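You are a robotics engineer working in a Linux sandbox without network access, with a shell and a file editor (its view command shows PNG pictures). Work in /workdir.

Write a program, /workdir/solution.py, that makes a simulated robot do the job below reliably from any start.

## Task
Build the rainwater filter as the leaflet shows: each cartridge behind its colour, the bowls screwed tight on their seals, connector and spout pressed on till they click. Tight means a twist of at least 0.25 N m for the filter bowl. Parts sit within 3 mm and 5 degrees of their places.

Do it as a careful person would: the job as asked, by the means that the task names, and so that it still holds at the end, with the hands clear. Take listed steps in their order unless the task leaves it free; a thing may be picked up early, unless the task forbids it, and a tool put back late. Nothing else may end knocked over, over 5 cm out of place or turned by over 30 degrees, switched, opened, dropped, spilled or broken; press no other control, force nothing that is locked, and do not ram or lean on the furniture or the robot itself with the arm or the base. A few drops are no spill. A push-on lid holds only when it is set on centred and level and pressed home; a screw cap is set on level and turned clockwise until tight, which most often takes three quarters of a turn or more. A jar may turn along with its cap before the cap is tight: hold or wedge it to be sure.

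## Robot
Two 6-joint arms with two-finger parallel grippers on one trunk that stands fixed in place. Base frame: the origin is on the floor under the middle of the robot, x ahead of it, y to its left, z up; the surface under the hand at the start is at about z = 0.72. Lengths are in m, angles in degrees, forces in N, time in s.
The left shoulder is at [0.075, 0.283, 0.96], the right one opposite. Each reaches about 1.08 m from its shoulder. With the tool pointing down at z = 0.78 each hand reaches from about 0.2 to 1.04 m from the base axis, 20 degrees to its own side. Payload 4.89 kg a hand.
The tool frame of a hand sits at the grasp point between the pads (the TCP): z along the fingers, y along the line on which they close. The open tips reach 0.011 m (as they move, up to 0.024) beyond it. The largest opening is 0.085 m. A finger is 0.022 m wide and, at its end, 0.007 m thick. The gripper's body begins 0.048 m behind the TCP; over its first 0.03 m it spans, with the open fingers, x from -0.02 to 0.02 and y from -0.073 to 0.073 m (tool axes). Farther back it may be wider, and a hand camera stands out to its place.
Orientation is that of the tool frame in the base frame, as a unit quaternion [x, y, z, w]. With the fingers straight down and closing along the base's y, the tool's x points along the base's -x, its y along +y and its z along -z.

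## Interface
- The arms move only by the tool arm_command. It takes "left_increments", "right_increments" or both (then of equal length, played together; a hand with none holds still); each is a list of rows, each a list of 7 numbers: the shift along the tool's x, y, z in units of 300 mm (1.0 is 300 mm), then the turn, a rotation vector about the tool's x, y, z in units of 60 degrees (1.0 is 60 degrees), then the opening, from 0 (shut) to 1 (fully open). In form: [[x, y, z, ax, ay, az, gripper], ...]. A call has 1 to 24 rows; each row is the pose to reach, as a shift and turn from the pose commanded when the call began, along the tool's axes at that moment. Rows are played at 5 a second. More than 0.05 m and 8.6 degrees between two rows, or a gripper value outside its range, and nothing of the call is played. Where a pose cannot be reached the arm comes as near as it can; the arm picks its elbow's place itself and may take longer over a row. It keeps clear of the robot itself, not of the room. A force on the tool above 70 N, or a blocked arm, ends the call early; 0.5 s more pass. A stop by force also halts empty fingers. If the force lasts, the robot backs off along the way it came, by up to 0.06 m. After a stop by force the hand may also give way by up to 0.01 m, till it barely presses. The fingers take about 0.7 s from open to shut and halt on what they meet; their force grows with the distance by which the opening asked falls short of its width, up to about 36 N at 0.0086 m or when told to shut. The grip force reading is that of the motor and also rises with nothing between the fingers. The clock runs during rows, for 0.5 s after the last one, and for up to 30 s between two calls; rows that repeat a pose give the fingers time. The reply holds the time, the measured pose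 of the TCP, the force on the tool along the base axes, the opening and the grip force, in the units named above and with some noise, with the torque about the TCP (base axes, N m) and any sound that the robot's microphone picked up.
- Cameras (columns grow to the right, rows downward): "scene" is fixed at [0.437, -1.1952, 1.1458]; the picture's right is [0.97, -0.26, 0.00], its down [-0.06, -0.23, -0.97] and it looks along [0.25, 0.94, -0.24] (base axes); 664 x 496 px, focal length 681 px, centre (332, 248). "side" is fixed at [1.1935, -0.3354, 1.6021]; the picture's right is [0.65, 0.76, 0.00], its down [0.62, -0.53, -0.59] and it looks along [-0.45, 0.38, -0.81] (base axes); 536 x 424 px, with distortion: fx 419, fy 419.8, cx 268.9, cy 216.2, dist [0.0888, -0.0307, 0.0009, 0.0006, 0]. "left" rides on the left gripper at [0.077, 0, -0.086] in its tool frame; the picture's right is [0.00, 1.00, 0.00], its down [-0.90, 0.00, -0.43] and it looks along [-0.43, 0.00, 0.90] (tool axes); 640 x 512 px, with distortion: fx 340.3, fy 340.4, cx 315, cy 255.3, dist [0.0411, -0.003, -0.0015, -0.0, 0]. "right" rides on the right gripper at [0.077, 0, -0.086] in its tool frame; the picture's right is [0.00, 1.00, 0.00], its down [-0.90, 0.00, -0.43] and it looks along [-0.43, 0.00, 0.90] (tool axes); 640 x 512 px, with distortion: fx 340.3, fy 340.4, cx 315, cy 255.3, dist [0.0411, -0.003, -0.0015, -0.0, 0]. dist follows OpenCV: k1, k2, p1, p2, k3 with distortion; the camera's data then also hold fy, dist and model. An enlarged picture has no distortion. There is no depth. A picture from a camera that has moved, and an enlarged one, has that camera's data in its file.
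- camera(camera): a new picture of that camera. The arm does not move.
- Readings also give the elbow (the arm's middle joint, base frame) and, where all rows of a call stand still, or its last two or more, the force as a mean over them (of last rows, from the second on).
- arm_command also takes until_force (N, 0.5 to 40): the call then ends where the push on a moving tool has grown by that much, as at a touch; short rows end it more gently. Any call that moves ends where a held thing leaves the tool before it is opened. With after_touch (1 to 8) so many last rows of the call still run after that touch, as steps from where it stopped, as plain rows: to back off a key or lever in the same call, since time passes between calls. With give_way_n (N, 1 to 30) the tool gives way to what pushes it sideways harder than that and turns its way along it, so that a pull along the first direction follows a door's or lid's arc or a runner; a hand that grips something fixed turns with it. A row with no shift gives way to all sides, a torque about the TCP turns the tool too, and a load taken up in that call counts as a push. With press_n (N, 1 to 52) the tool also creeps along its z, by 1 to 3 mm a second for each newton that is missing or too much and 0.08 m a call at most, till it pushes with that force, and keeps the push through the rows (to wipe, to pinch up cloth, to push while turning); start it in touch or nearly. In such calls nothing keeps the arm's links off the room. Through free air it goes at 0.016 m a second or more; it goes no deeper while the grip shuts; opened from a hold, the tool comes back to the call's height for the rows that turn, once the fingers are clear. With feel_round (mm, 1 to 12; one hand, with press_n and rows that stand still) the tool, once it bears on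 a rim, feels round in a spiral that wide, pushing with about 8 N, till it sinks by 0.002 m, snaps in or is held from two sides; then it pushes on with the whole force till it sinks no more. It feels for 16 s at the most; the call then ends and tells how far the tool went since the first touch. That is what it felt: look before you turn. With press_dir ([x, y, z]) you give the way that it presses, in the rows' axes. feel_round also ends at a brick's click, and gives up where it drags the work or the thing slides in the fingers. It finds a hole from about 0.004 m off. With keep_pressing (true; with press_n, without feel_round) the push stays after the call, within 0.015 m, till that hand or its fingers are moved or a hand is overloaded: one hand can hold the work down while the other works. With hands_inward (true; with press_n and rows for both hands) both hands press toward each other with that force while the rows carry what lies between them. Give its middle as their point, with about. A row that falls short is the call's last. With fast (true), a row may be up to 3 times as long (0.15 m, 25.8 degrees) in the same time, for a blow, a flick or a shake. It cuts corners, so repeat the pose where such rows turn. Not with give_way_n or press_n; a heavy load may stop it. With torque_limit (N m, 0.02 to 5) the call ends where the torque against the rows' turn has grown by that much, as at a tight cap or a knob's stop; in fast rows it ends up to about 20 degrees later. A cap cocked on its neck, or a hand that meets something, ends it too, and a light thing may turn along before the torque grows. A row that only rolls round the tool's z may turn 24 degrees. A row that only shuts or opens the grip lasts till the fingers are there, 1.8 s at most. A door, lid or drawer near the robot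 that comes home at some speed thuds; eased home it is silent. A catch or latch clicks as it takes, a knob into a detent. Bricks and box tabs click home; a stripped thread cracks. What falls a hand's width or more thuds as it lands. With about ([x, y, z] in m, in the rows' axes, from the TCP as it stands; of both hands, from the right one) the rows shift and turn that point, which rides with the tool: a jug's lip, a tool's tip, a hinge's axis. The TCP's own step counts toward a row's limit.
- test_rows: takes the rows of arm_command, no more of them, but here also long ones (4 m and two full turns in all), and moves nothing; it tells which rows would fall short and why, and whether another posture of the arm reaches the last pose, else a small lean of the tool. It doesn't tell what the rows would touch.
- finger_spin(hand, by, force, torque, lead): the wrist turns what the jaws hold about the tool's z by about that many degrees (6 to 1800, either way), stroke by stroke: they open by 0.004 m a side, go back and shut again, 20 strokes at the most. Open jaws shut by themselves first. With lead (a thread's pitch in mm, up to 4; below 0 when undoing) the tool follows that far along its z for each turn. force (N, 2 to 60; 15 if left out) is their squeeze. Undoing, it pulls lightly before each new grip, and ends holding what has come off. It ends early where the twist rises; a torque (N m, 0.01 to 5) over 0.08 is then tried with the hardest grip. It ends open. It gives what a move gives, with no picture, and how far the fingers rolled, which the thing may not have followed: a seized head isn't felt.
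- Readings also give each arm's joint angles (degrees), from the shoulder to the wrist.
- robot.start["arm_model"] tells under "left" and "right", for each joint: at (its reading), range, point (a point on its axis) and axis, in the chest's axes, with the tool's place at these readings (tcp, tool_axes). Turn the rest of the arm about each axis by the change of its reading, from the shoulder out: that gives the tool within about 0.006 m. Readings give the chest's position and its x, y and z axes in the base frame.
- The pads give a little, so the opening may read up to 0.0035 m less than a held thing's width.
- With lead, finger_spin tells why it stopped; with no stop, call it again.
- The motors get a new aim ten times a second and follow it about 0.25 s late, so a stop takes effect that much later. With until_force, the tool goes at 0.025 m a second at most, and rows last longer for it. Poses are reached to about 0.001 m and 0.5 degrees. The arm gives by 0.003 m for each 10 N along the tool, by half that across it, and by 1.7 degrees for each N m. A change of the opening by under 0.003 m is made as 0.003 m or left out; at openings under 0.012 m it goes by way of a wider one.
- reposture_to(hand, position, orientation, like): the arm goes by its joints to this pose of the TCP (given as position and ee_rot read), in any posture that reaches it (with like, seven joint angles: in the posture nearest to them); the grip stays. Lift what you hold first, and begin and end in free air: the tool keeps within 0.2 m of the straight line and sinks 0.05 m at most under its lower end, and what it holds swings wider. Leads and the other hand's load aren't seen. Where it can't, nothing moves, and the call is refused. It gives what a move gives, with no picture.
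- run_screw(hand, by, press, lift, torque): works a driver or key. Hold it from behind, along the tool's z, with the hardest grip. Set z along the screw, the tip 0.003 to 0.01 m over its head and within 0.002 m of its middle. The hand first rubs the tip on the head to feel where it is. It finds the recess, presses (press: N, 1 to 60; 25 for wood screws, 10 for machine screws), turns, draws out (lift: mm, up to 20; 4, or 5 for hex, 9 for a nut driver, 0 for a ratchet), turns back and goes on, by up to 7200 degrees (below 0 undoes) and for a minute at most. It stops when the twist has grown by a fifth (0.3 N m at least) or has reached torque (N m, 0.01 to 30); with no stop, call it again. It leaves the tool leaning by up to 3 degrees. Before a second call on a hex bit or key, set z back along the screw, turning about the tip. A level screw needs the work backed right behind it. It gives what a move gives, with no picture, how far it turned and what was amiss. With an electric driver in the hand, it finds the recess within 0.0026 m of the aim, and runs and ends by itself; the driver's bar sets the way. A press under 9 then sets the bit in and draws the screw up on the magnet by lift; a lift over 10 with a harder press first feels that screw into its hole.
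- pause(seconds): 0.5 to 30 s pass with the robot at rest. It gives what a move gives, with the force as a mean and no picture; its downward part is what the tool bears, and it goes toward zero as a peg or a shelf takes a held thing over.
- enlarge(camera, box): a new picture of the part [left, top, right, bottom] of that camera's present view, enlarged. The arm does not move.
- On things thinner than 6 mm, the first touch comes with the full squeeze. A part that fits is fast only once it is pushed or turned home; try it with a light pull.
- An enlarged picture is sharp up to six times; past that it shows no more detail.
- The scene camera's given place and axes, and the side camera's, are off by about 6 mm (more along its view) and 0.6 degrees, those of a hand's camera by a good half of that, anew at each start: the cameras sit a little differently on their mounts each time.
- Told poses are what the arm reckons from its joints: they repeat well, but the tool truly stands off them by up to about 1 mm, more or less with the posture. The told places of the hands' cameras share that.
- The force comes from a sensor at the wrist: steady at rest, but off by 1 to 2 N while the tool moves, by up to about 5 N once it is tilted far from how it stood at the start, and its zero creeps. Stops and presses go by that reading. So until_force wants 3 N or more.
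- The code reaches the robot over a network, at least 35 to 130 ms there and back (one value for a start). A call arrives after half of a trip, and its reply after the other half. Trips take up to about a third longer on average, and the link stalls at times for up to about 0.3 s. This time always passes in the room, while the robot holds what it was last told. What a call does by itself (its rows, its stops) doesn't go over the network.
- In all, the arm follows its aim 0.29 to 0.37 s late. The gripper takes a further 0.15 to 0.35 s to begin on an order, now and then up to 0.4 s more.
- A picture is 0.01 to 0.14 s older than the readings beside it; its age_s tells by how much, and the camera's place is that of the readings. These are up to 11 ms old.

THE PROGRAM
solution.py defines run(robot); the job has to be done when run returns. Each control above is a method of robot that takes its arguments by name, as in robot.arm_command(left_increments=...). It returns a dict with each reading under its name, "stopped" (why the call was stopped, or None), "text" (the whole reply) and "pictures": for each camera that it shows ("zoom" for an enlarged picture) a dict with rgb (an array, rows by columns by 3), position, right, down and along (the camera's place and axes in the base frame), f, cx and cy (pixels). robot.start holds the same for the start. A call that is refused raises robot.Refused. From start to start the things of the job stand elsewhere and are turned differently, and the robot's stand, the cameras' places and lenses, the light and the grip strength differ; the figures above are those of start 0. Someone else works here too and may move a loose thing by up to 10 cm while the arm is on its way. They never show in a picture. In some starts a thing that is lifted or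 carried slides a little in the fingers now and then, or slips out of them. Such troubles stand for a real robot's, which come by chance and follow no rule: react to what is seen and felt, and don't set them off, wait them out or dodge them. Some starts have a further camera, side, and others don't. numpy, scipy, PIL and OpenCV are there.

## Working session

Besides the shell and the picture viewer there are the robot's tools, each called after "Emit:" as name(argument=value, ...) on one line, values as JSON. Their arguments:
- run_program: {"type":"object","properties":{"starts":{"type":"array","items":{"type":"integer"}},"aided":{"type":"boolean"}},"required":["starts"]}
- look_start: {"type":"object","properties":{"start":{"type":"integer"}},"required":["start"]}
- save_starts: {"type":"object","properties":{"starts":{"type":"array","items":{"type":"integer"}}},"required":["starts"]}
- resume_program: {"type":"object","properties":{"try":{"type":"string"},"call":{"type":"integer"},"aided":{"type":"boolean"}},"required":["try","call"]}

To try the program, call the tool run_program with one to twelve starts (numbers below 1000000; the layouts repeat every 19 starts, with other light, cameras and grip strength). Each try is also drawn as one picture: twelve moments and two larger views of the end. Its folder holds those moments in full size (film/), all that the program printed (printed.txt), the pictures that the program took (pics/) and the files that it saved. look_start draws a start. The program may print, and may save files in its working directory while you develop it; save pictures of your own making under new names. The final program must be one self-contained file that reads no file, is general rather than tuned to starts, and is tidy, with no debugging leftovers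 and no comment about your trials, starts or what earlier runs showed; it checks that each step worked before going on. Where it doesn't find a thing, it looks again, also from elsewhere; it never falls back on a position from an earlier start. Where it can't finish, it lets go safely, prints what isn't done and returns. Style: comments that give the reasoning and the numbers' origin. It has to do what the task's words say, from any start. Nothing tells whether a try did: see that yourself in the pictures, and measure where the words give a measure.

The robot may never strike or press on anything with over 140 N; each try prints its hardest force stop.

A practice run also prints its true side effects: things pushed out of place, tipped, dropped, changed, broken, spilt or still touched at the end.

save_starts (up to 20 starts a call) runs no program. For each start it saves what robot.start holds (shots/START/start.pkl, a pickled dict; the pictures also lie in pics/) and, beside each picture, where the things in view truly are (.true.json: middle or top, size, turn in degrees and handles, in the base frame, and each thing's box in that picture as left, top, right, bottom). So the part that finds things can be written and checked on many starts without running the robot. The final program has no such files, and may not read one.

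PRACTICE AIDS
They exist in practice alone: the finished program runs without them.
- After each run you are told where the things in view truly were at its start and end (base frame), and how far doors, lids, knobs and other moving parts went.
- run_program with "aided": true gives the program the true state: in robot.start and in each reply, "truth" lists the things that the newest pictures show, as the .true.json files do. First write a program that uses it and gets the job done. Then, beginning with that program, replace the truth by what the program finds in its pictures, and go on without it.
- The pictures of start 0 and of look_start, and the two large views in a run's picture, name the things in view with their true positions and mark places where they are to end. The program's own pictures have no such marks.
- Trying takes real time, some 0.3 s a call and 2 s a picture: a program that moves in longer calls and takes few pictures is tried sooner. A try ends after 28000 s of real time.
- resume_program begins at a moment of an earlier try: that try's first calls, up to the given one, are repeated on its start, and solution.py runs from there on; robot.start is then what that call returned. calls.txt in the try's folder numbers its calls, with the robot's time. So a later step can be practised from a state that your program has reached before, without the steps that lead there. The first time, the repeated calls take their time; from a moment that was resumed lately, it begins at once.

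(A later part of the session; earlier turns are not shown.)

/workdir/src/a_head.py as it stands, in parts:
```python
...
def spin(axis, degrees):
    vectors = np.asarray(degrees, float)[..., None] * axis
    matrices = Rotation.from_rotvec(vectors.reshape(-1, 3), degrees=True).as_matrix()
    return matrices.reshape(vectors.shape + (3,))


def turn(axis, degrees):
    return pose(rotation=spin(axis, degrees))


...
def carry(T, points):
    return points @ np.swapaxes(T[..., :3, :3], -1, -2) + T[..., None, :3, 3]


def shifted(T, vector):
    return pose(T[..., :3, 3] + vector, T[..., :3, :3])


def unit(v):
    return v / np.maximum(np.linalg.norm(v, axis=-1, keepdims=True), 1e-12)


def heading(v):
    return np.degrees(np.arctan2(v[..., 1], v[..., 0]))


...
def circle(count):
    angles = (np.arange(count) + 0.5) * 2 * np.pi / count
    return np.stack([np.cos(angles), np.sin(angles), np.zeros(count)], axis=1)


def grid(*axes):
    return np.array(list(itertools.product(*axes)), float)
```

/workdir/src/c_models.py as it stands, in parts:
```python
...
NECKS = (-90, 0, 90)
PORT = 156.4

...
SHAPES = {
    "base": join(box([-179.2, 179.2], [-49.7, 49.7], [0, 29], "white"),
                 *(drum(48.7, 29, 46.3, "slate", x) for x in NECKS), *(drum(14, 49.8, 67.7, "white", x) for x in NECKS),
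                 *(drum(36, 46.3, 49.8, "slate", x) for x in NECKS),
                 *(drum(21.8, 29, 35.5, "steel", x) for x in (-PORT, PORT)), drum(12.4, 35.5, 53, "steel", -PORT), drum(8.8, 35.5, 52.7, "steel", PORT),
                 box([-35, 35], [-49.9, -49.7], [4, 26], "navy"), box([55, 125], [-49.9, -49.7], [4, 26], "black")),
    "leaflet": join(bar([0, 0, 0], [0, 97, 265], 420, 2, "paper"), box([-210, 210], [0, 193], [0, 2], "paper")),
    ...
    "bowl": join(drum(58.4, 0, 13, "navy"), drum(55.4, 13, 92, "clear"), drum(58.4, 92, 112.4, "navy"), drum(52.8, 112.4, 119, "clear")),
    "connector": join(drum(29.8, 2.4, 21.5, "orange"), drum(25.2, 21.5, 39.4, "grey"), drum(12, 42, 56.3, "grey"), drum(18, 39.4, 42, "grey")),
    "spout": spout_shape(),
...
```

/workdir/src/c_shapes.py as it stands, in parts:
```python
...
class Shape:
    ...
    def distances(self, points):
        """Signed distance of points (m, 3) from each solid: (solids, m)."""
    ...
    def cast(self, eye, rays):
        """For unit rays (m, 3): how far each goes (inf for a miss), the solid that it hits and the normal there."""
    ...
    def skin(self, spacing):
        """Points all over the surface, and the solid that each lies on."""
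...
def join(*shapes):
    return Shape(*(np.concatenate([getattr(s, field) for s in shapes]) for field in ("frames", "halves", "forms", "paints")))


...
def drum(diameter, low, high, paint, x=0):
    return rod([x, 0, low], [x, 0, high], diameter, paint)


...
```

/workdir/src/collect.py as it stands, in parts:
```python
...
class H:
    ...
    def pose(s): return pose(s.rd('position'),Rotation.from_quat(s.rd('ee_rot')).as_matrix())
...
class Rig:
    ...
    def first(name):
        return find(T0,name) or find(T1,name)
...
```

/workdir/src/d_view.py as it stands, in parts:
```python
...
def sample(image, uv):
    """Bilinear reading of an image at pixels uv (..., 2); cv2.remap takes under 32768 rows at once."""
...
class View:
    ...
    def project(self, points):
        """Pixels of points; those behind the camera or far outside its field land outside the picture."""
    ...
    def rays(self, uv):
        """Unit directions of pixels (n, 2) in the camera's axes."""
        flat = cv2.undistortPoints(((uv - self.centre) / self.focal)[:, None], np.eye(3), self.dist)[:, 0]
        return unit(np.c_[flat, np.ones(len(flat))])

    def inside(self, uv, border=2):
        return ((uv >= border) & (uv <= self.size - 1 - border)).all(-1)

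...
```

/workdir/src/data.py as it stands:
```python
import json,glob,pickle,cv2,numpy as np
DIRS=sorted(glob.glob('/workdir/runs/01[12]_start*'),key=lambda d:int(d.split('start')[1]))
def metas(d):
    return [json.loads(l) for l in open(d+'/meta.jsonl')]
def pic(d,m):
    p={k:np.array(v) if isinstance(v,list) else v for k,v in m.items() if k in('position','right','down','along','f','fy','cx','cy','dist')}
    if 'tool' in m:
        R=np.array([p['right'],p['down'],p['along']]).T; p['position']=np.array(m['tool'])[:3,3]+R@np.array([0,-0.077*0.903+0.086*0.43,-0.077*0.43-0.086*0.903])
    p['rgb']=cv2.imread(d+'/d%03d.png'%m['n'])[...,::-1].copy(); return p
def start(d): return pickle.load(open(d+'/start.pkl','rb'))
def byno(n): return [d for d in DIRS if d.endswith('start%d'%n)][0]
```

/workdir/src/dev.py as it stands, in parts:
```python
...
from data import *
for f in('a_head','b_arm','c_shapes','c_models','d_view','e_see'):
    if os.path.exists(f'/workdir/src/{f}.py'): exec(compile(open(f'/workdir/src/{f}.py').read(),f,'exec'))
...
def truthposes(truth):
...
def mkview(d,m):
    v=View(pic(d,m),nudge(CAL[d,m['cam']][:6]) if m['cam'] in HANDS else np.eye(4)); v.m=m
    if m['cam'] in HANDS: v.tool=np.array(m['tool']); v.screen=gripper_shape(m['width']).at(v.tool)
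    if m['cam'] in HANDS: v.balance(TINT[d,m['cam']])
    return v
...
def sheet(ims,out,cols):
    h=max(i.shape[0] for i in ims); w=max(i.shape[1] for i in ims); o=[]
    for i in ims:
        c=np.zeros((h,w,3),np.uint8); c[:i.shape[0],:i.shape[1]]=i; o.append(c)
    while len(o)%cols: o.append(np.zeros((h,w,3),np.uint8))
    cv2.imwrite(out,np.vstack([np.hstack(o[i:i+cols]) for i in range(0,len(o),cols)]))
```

View /workdir/v/s.png

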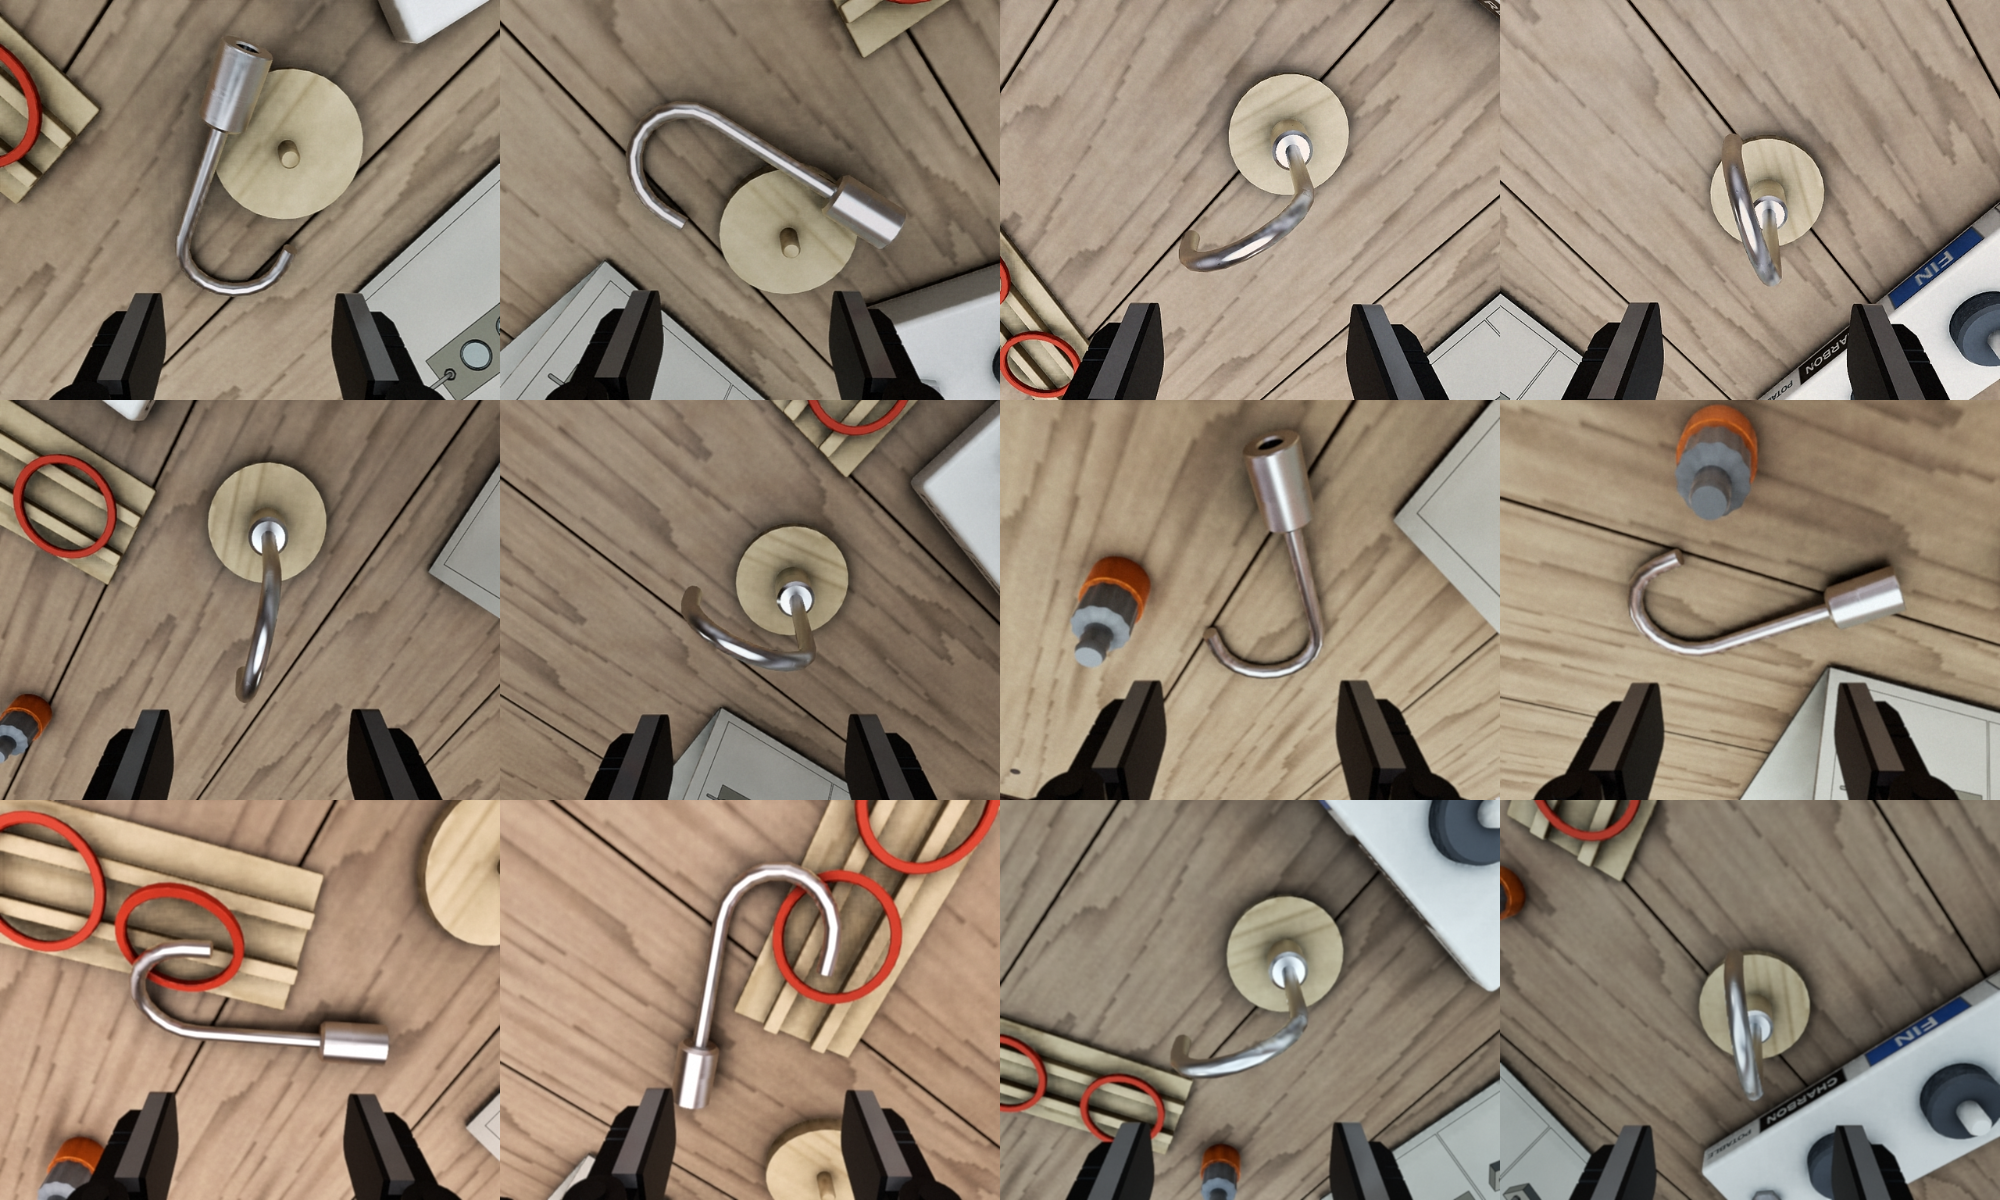

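```bash
cd /workdir; python3 - <<'E'
s=open('src/c_models.py').read()
s=s.replace('PORT = 156.4','PORT = 156')
s=s.replace('drum(48.7, 29, 46.3, "slate", x)','drum(48.9, 29, 45.8, "slate", x)').replace('drum(36, 46.3, 49.8, "slate", x)','drum(14, 45.8, 50.5, "slate", x)').replace('drum(14, 49.8, 67.7','drum(14, 50.5, 67.6')
s=s.replace('box([-179.2, 179.2], [-49.7, 49.7], [0, 29], "white")','box([-179.2, 179.2], [-49.7, 49.7], [3, 28.8], "white")')
s=s.replace('''drum(8.8, 35.5, 52.7, "steel", PORT),
                 box([-35, 35], [-49.9, -49.7], [4, 26], "navy"), box([55, 125], [-49.9, -49.7], [4, 26], "black")),''','drum(8.8, 35.5, 52.7, "steel", PORT)),')
s=s.replace('drum(12, 42, 56.3, "grey"), drum(18, 39.4, 42, "grey")','drum(12, 39.4, 56.3, "grey")')
open('src/c_models.py','w').write(s)
E
cat > src/f_search.py <<'E'


# ---------------------------------------------------------------------------------------------
# Finding a thing: where do all the pictures show its colours, and not round about?
# ---------------------------------------------------------------------------------------------

def likeness(colours, paints):
    """How well (0 to 1) each colour fits one of the paints, in any shade that a surface can have."""
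    best = 0
    for up, side, red, blue, spread in PALETTE[np.unique(paints)].astype(np.float32):
        shade = np.maximum(np.maximum(colours[..., 0] - up, side - colours[..., 0]) - 0.25, 0)
        miss = ((colours[..., 1] - red) ** 2 + (colours[..., 2] - blue) ** 2) / spread ** 2 + (shade / 0.2) ** 2
        best = np.maximum(best, np.exp(-miss / 2.5))
    return best


def evidence(view, paints, known):
    """An image of the likeness to the paints, and of where that tells nothing: on the hand and on known things of like paint."""
    alike = likeness(PALETTE[:, [0, 2, 3]], paints) > 0.3
    masks = join(view.screen, known[alike[known.paints]])
    coarse = view.size // 8
    pixels = (grid(range(coarse[1]), range(coarse[0]))[:, ::-1] + 0.5) * view.size / coarse
    hidden = np.isfinite(masks.cast(view.eye, view.rays(pixels) @ view.T[:3, :3].T)[0]).reshape(coarse[::-1])
    free = (cv2.resize(np.float32(hidden), tuple(view.size)) < 0.05).astype(np.float32)
    return np.dstack([likeness(view.colours, paints) * free, free])


def candidates(shape, stances, known, views, centre, radius):
    """The likeliest poses within the radius, best first. Each stance is a pose at the origin, with its possible headings."""
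    images = [evidence(view, shape.paints, known) for view in views]
    cell = np.clip(np.sort(shape.halves, axis=1)[:, 1].max() / 6, 2.5 * MM, 8 * MM)
    size = np.linalg.norm(shape.skin(0.02)[0], axis=1).max() + 6 * cell
    side, patch = (cell * np.arange(-int(r / cell), int(r / cell) + 1) for r in (radius + size, size))
    cells, near = (np.stack([*np.meshgrid(a, a), np.zeros((len(a), len(a)))], -1) for a in (side, patch))
    cells[..., :2] += centre[:2]
    found = []
    for stance, headings in stances:
        heights = shape.at(stance).skin(0.01)[0][:, 2]
        count = int(min(4, np.ptp(heights) / 0.025 + 1))
        layers = np.quantile(heights, (np.arange(count) + 0.5) / count)
        hulls, kernels = [], []
        for z in layers:
            total = np.zeros(cells.shape[:2] + (2,), np.float32)
            for view, image in zip(views, images):
                uv = view.project(cells + z * EZ)
                total += sample(image, uv) * view.inside(uv)[..., None]
            hulls.append((total[..., 0] / (total[..., 1] + 0.3)) ** 2)  # squared, to favour what every view agrees on
            distance = shape.at(stance).distances(near.reshape(-1, 3) + (z - stance[2, 3] * 0) * EZ).min(0).reshape(near.shape[:2])
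            kernels.append(np.float32(np.dstack([distance < cell / 3, (distance > 2 * cell) & (distance < 5 * cell)])))
        best, best_heading = np.full(cells.shape[:2], -1.0), np.zeros(cells.shape[:2])
        for angle in headings:
            matrix = cv2.getRotationMatrix2D((len(patch) // 2,) * 2, -float(angle), 1)
            turned = (cv2.warpAffine(kernel, matrix, kernel.shape[:2]) for kernel in kernels)
            score = np.mean([cv2.filter2D(hull, -1, k[..., 0] / (k[..., 0].sum() + 1e-3) - k[..., 1] / (k[..., 1].sum() + 1e-3))
                             for hull, k in zip(hulls, turned)], axis=0)
            best_heading[score > best] = angle
            best = np.maximum(best, score)
        best[np.linalg.norm(cells[..., :2] - centre[:2], axis=-1) > radius] = -1
        for row, column in np.argwhere((best == cv2.dilate(best, np.ones((9, 9)))) & (best > 0.02)):
            found.append((best[row, column], pose(cells[row, column]) @ turn(EZ, best_heading[row, column]) @ stance))
    return sorted(found, key=lambda item: -item[0])
E
sed -i "s/'d_view','e_see')/'d_view','e_see','f_search')/" src/dev.py
cat > t10.py <<'E'
exec(open('/workdir/src/dev.py').read())
np.set_printoptions(suppress=True,linewidth=150)
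TAGS=sys.argv[1].split(',')
Z=0.72
def stances(k):
    up=pose([0,0,Z])
    if k=='seal': return [(up,[0]),(shifted(up,[0,0,0.013]),[0])]
    if k in('base','rest'): return [(up,np.arange(0,180,4))]
    if k=='leaflet': return [(up,np.arange(0,360,5))]
    if k=='spout': return [(pose([0,0,Z+h],spin(EX,s*90)),np.arange(0,360,8)) for s in(-1,1) for h in(0.008,0.018)]
    return [(up,[0])]
for d in DIRS[int(sys.argv[2]):int(sys.argv[3])]:
    M=metas(d); views=[mkview(d,m) for m in M if m['tag'] in TAGS and m['cam'] in HANDS]
    st=start(d); truth=st['truth']+[t for t in M[16]['truth'] if not any(t['name']==u['name'] and np.linalg.norm(np.array(t['centre'])-u['centre'])<0.01 for u in st['truth'])]
    TP=truthposes(truth); centre=(np.array(st['left_position'])+st['right_position'])/2; centre+=0.12*unit(centre*[1,1,0])
    known=box([0,1],[0,1],[0,1],'wood'); line=d[-3:]
    for k in('base','leaflet','seal','bowl','blue cartridge','black cartridge','white cartridge','connector','rest','stand','spout'):
        t=time.time(); tp=[x for x in TP if x[0]==k]
        if k=='spout': 
            if tp[0][1] is not None: continue
            C=candidates(SHAPES[k],stances(k),known,views,np.array([x for x in TP if x[0]=='stand'][0][2]['centre']),0.25)
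        else: C=candidates(SHAPES[k],stances(k),known,views,centre,0.7)
        def err(T):
            if k=='spout': return np.linalg.norm(carry(T,np.array([[0.0245,0,0.066]]))[0,:2]-tp[0][2]['centre'][:2])
            return min(np.linalg.norm((T[:2,3]-x[1][:2,3]) if x[1] is not None else T[:2,3]-x[2]['centre'][:2]) for x in tp)
        good=[(i,s,err(T)) for i,(s,T) in enumerate(C[:30]) if err(T)<0.02][:len(tp)]; bad=[s for s,T in C[:30] if err(T)>0.02]
        line+=' |%s %s/%d%s'%(k[:5],','.join('%d:%d'%(100*s,e*1e3) for i,s,e in good),100*(bad[0] if bad else 0),'' if len(good)==len(tp) and good[-1][0]==len(tp)-1 else '!!')
        for x in tp:
            if x[1] is not None: known=join(known,SHAPES[k].at(x[1]))
    print(line,flush=True)
E
time (python3 t10.py cal 0 15 > o1.txt & python3 t10.py cal,survey 0 15 > o2.txt; wait); cat o1.txt; echo; cat o2.txt
```

```text
Traceback (most recent call last):
  File "/workdir/t10.py", line 26, in <module>
    good=[(i,s,err(T)) for i,(s,T) in enumerate(C[:30]) if err(T)<0.02][:len(tp)]; bad=[s for s,T in C[:30] if err(T)>0.02]
                                                           ~~~^^^
  File "/workdir/t10.py", line 25, in err
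    return min(np.linalg.norm((T[:2,3]-x[1][:2,3]) if x[1] is not None else T[:2,3]-x[2]['centre'][:2]) for x in tp)
ValueError: min() iterable argument is empty
Traceback (most recent call last):
  File "/workdir/t10.py", line 26, in <module>
    good=[(i,s,err(T)) for i,(s,T) in enumerate(C[:30]) if err(T)<0.02][:len(tp)]; bad=[s for s,T in C[:30] if err(T)>0.02]
                                                           ~~~^^^
  File "/workdir/t10.py", line 25, in err
    return min(np.linalg.norm((T[:2,3]-x[1][:2,3]) if x[1] is not None else T[:2,3]-x[2]['centre'][:2]) for x in tp)
ValueError: min() iterable argument is empty

real	0m3.430s
user	0m5.863s
sys	0m0.483s
```

```bash
cd /workdir; cat >> src/dev.py <<'E'
def alltruth(d):
    out=list(start(d)['truth'])
    for m in metas(d)[:17]:
        for t in m['truth'] or []:
            if not any(t['name']==u['name'] and np.linalg.norm(np.array(t['centre'])-u['centre'])<0.01 for u in out): out.append(t)
    return out
E
python3 - <<'E'
exec(open('/workdir/src/dev.py').read())
for d in DIRS[:3]: print([(t['name']) for t in alltruth(d)])
E
```

```text
['filter base', 'bowl seal', 'white cartridge', 'bowl seal', 'blue cartridge', 'bowl seal', 'black cartridge', 'filter bowl', 'filter bowl', 'filter bowl', 'hose connector', 'swivel spout', 'seal rest', 'spout stand']
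['filter base', 'bowl seal', 'white cartridge', 'bowl seal', 'blue cartridge', 'bowl seal', 'black cartridge', 'filter bowl', 'filter bowl', 'filter bowl', 'hose connector', 'swivel spout', 'seal rest', 'spout stand']
['filter base', 'bowl seal', 'white cartridge', 'bowl seal', 'blue cartridge', 'bowl seal', 'black cartridge', 'filter bowl', 'filter bowl', 'filter bowl', 'hose connector', 'swivel spout', 'seal rest']
```

```bash
cd /workdir; python3 - <<'E'
s=open('t10.py').read()
s=s.replace("st=start(d); truth=st['truth']+[t for t in M[16]['truth'] if not any(t['name']==u['name'] and np.linalg.norm(np.array(t['centre'])-u['centre'])<0.01 for u in st['truth'])]","st=start(d); truth=alltruth(d)")
s=s.replace("        if k=='spout': \n","""        if not tp:
            C=candidates(SHAPES[k],stances(k),known,views,centre,0.7); T=C[0][1]; line+=' |%s ?%d,%d %s %d'%(k[:5],100*C[0][0],100*C[1][0],np.round(T[:2,3],2),heading(T[:3,0])); known=join(known,SHAPES[k].at(T)); TP.append((k,T,dict(centre=T[:3,3]))); continue
        if k=='spout': \n""")
open('t10.py','w').write(s)
E
time (python3 t10.py cal 0 15 > o1.txt & python3 t10.py cal,survey 0 15 > o2.txt; wait); cat o1.txt; echo; cat o2.txt
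```

```text
114 |base 68:6/43 |leafl ?24,23 [ 1. -0.] -90 |seal 44:0,43:0,40:1/9 |bowl 37:6,33:3,31:2/11 |blue  29:0/25 |black 44:1/8 |white 21:1/24!! |conne 24:16/18 |rest 13:5/7 |stand /2!! |spout 19:11/17
115 |base 40:1/21 |leafl ?15,11 [0.71 0.66] -5 |seal 39:0,38:1,34:1/7 |bowl 37:0,35:5,34:5/8 |blue  20:2/19 |black 46:1/8 |white 7:7/21!! |conne 20:4/25!! |rest 13:1/3 |stand 12:1/0

114 |base 70:6/45 |leafl ?28,27 [ 1. -0.] -90 |seal 41:0,40:0,40:1/8 |bowl 37:6,35:3,34:2/11 |blue  30:3/25 |black 46:1/8 |white 21:1/23!! |conne 25:3/18 |rest 11:5/6 |stand /0!! |spout 18:11/15
115 |base 39:1/23 |leafl ?15,12 [0.7  0.66] -5 |seal 40:0,38:1,35:1/7 |bowl 38:4,37:5,37:5/9 |blue  21:2/19 |black 46:1/8 |white 7:7/22!! |conne 21:4/25!! |rest 13:1/3 |stand 12:1/0Traceback (most recent call last):
  File "/workdir/t10.py", line 20, in <module>
    C=candidates(SHAPES[k],stances(k),known,views,centre,0.7); T=C[0][1]; line+=' |%s ?%d,%d %s %d'%(k[:5],100*C[0][0],100*C[1][0],np.round(T[:2,3],2),heading(T[:3,0])); known=join(known,SHAPES[k].at(T)); TP.append((k,T,dict(centre=T[:3,3]))); continue
                                                                                                                           ~^^^
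IndexError: list index out of range
Traceback (most recent call last):
  File "/workdir/t10.py", line 20, in <module>
    C=candidates(SHAPES[k],stances(k),known,views,centre,0.7); T=C[0][1]; line+=' |%s ?%d,%d %s %d'%(k[:5],100*C[0][0],100*C[1][0],np.round(T[:2,3],2),heading(T[:3,0])); known=join(known,SHAPES[k].at(T)); TP.append((k,T,dict(centre=T[:3,3]))); continue
                                                                                                                           ~^^^
IndexError: list index out of range

real	0m41.904s
user	1m12.433s
sys	0m1.691s
```

```bash
cd /workdir; cat > t11.py <<'E'
exec(open('/workdir/src/dev.py').read())
ims=[]
P=list(PAINTS)
for n in map(int,sys.argv[1].split(',')):
    d=byno(n); m=[m for m in metas(d) if m['tag']=='survey'][-1]; v=mkview(d,m)
    ims.append(cv2.resize(v.rgb[...,::-1].astype(np.uint8),(400,320)))
    for p in sys.argv[2].split(','):
        e=likeness(v.colours,[P.index(q) for q in p.split('+')]); im=cv2.resize(np.dstack([e*255]*3).astype(np.uint8),(400,320),interpolation=cv2.INTER_AREA); cv2.putText(im,p,(5,20),0,0.6,(0,255,255)); ims.append(im)
sheet(ims,'v/s.png',1+len(sys.argv[2].split(',')))
E
python3 t11.py 114,115,116,126,130 white,paper,pale,chrome
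```

```text
(no output)
```

View /workdir/v/s.png

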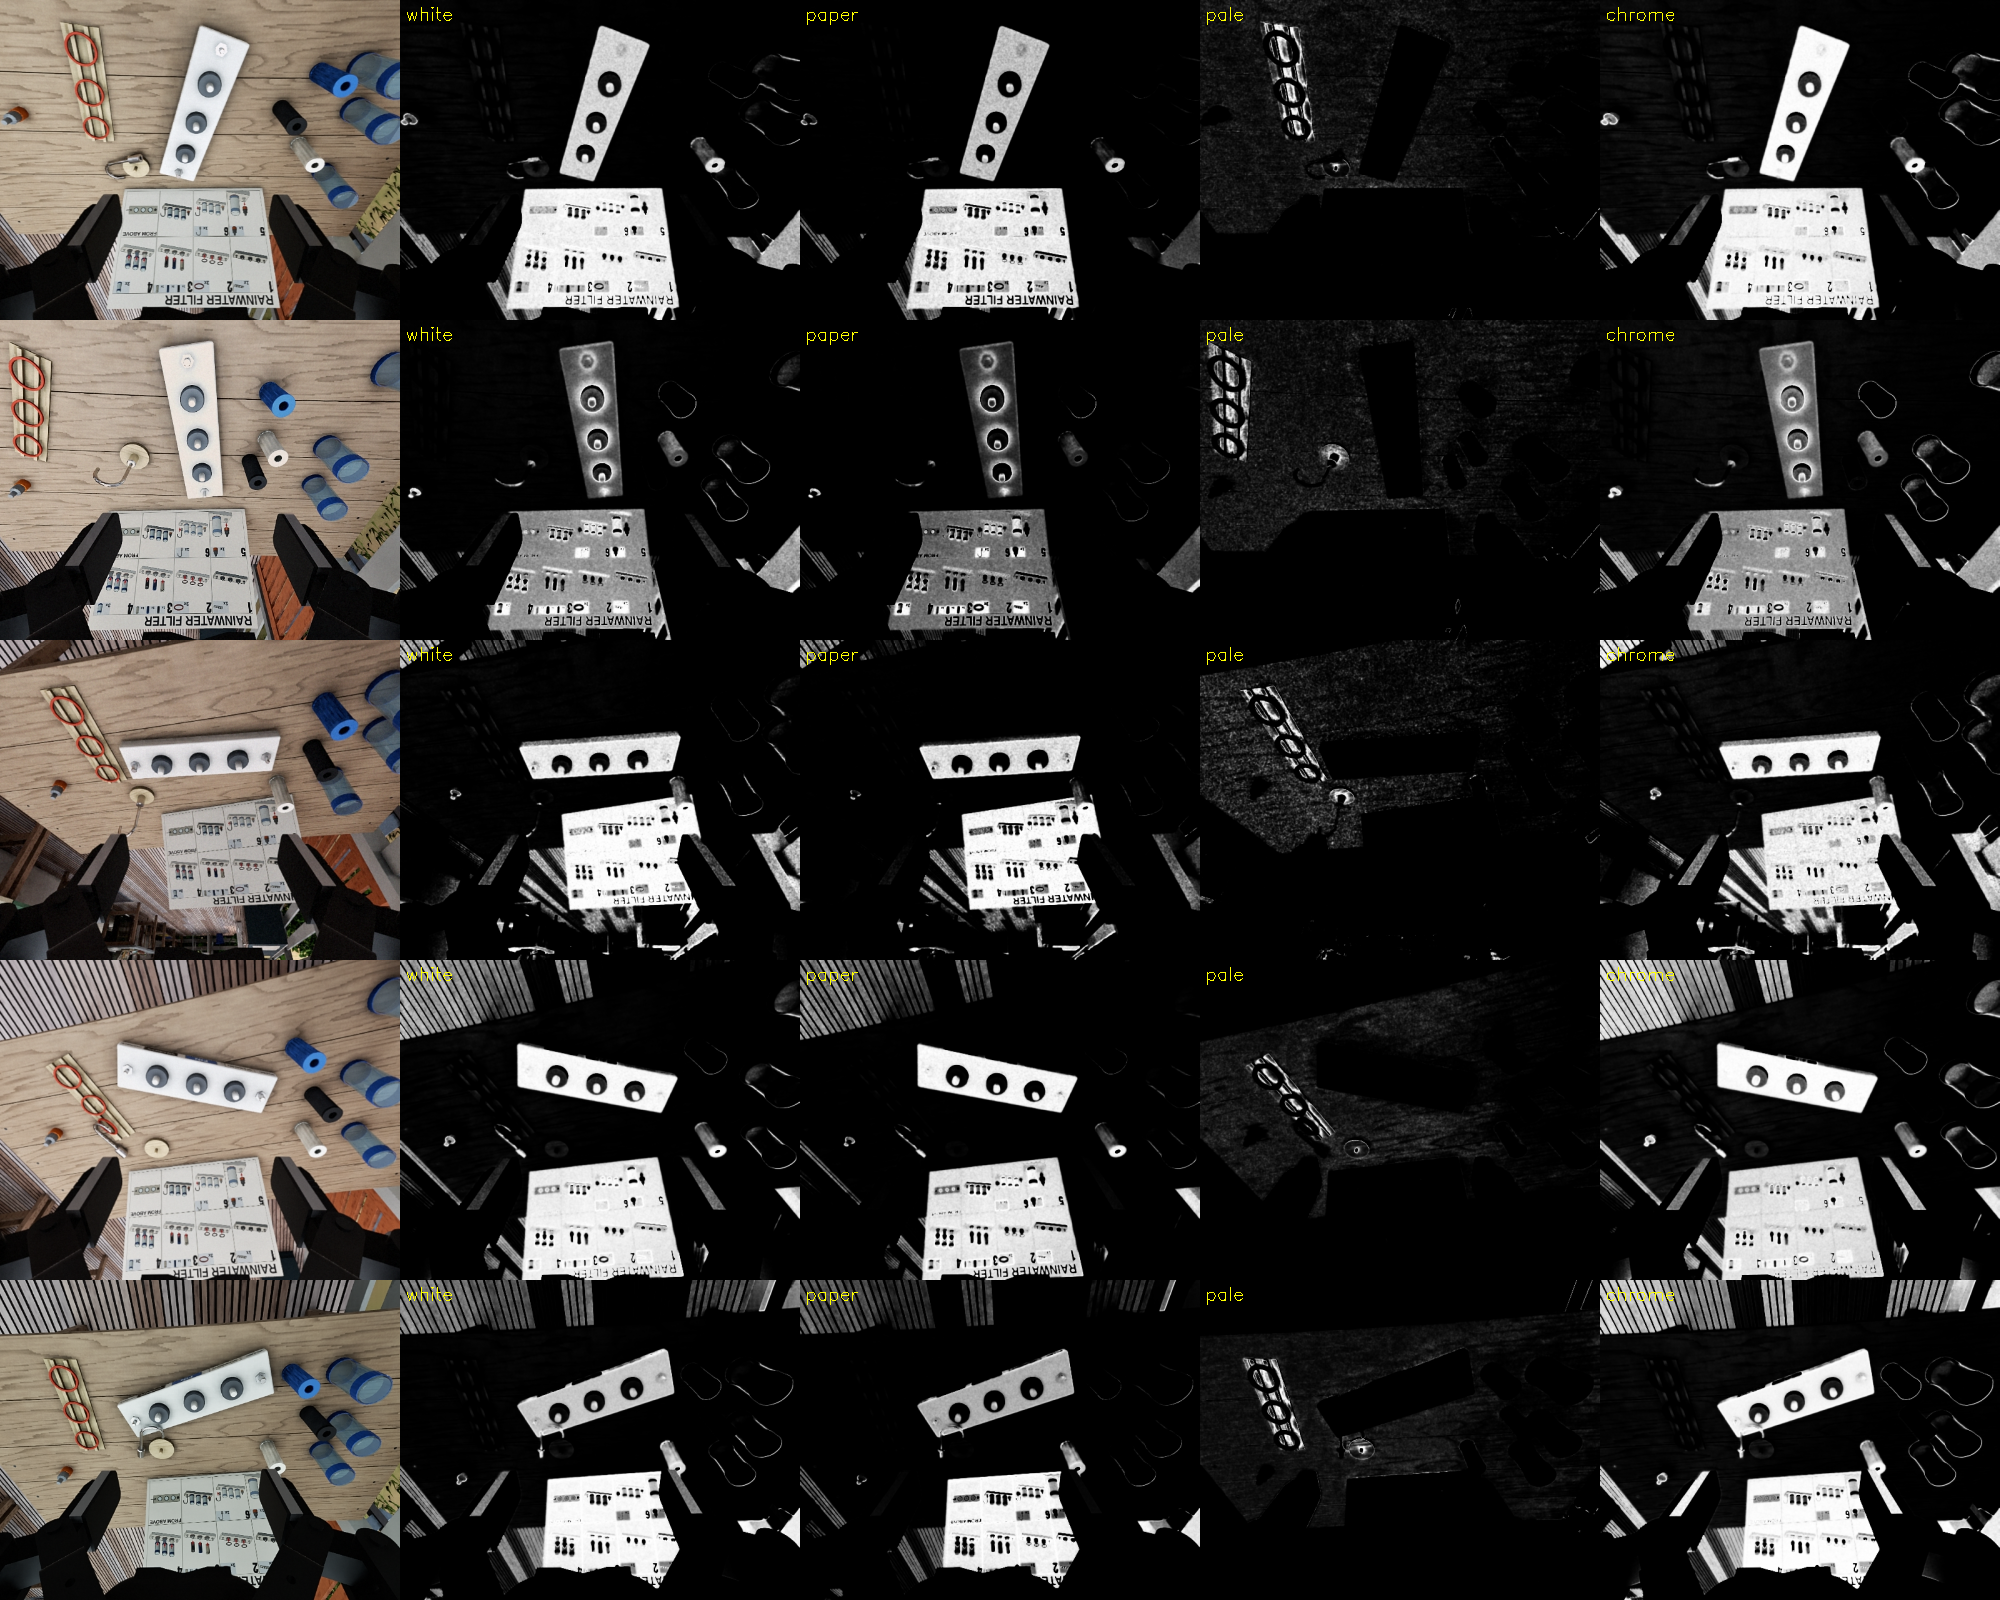

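```bash
cd /workdir; cat > t12.py <<'E'
exec(open('/workdir/src/dev.py').read())
np.set_printoptions(suppress=True,linewidth=150,precision=2)
for d in DIRS:
    vs=[mkview(d,m) for m in metas(d) if m['tag']=='survey']; line=d[-3:]
    for k,pts in (('stand',circle(12)*0.025+[0,0,0.012]),('rest',grid(np.linspace(-.12,.12,20),[-.014,0.014],[0.013])),('base',grid(np.linspace(-.17,.17,20),[-.04,0.04],[0.03]))):
        for kk,T,t in truthposes(alltruth(d)):
            if kk==k:
                c=np.concatenate([sample(v.colours,uv)[v.inside(uv)] for v in vs for uv in [v.project(carry(T,pts))]]); line+=' %s %s'%(k,np.median(c,0))
    print(line)
E
python3 t12.py
```

```text
114 stand [ 0.36 -0.08  0.06] rest [ 0.29 -0.05  0.03] base [ 0.53 -0.11  0.17]
115 stand [ 0.2  -0.04 -0.  ] rest [ 0.23 -0.04  0.  ] base [ 0.34 -0.06  0.07]
116 rest [ 0.29 -0.06  0.01] base [ 0.51 -0.14  0.15]
117 rest [ 0.3  -0.06  0.  ] base [ 0.55 -0.13  0.13]
118 stand [ 0.33 -0.09  0.05] rest [ 0.25 -0.06  0.03] base [ 0.44 -0.13  0.18]
120 rest [ 0.23 -0.04  0.01] base [ 0.38 -0.09  0.1 ]
121 rest [ 0.3  -0.06  0.02] base [ 0.53 -0.13  0.16]
122 rest [ 0.28 -0.05  0.01] base [ 0.51 -0.09  0.15]
126 stand [ 0.34 -0.08  0.03] rest [ 0.15 -0.05  0.  ] base [ 0.47 -0.13  0.14]
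127 stand [ 0.38 -0.08  0.03] rest [ 0.32 -0.06  0.02] base [ 0.54 -0.14  0.16]
128 stand [ 0.34 -0.08  0.03] rest [ 0.25 -0.05  0.02] base [ 0.41 -0.11  0.13]
129 stand [ 0.26 -0.06 -0.  ] rest [ 0.31 -0.05  0.  ] base [ 0.54 -0.11  0.1 ]
130 stand [ 0.38 -0.07  0.02] rest [ 0.3  -0.05  0.01] base [ 0.55 -0.13  0.17]
131 stand [ 0.23 -0.07  0.  ] rest [ 0.3  -0.05 -0.  ] base [ 0.53 -0.12  0.13]
132 stand [ 0.29 -0.06 -0.02] rest [ 0.28 -0.05 -0.  ] base [ 0.53 -0.13  0.13]
```

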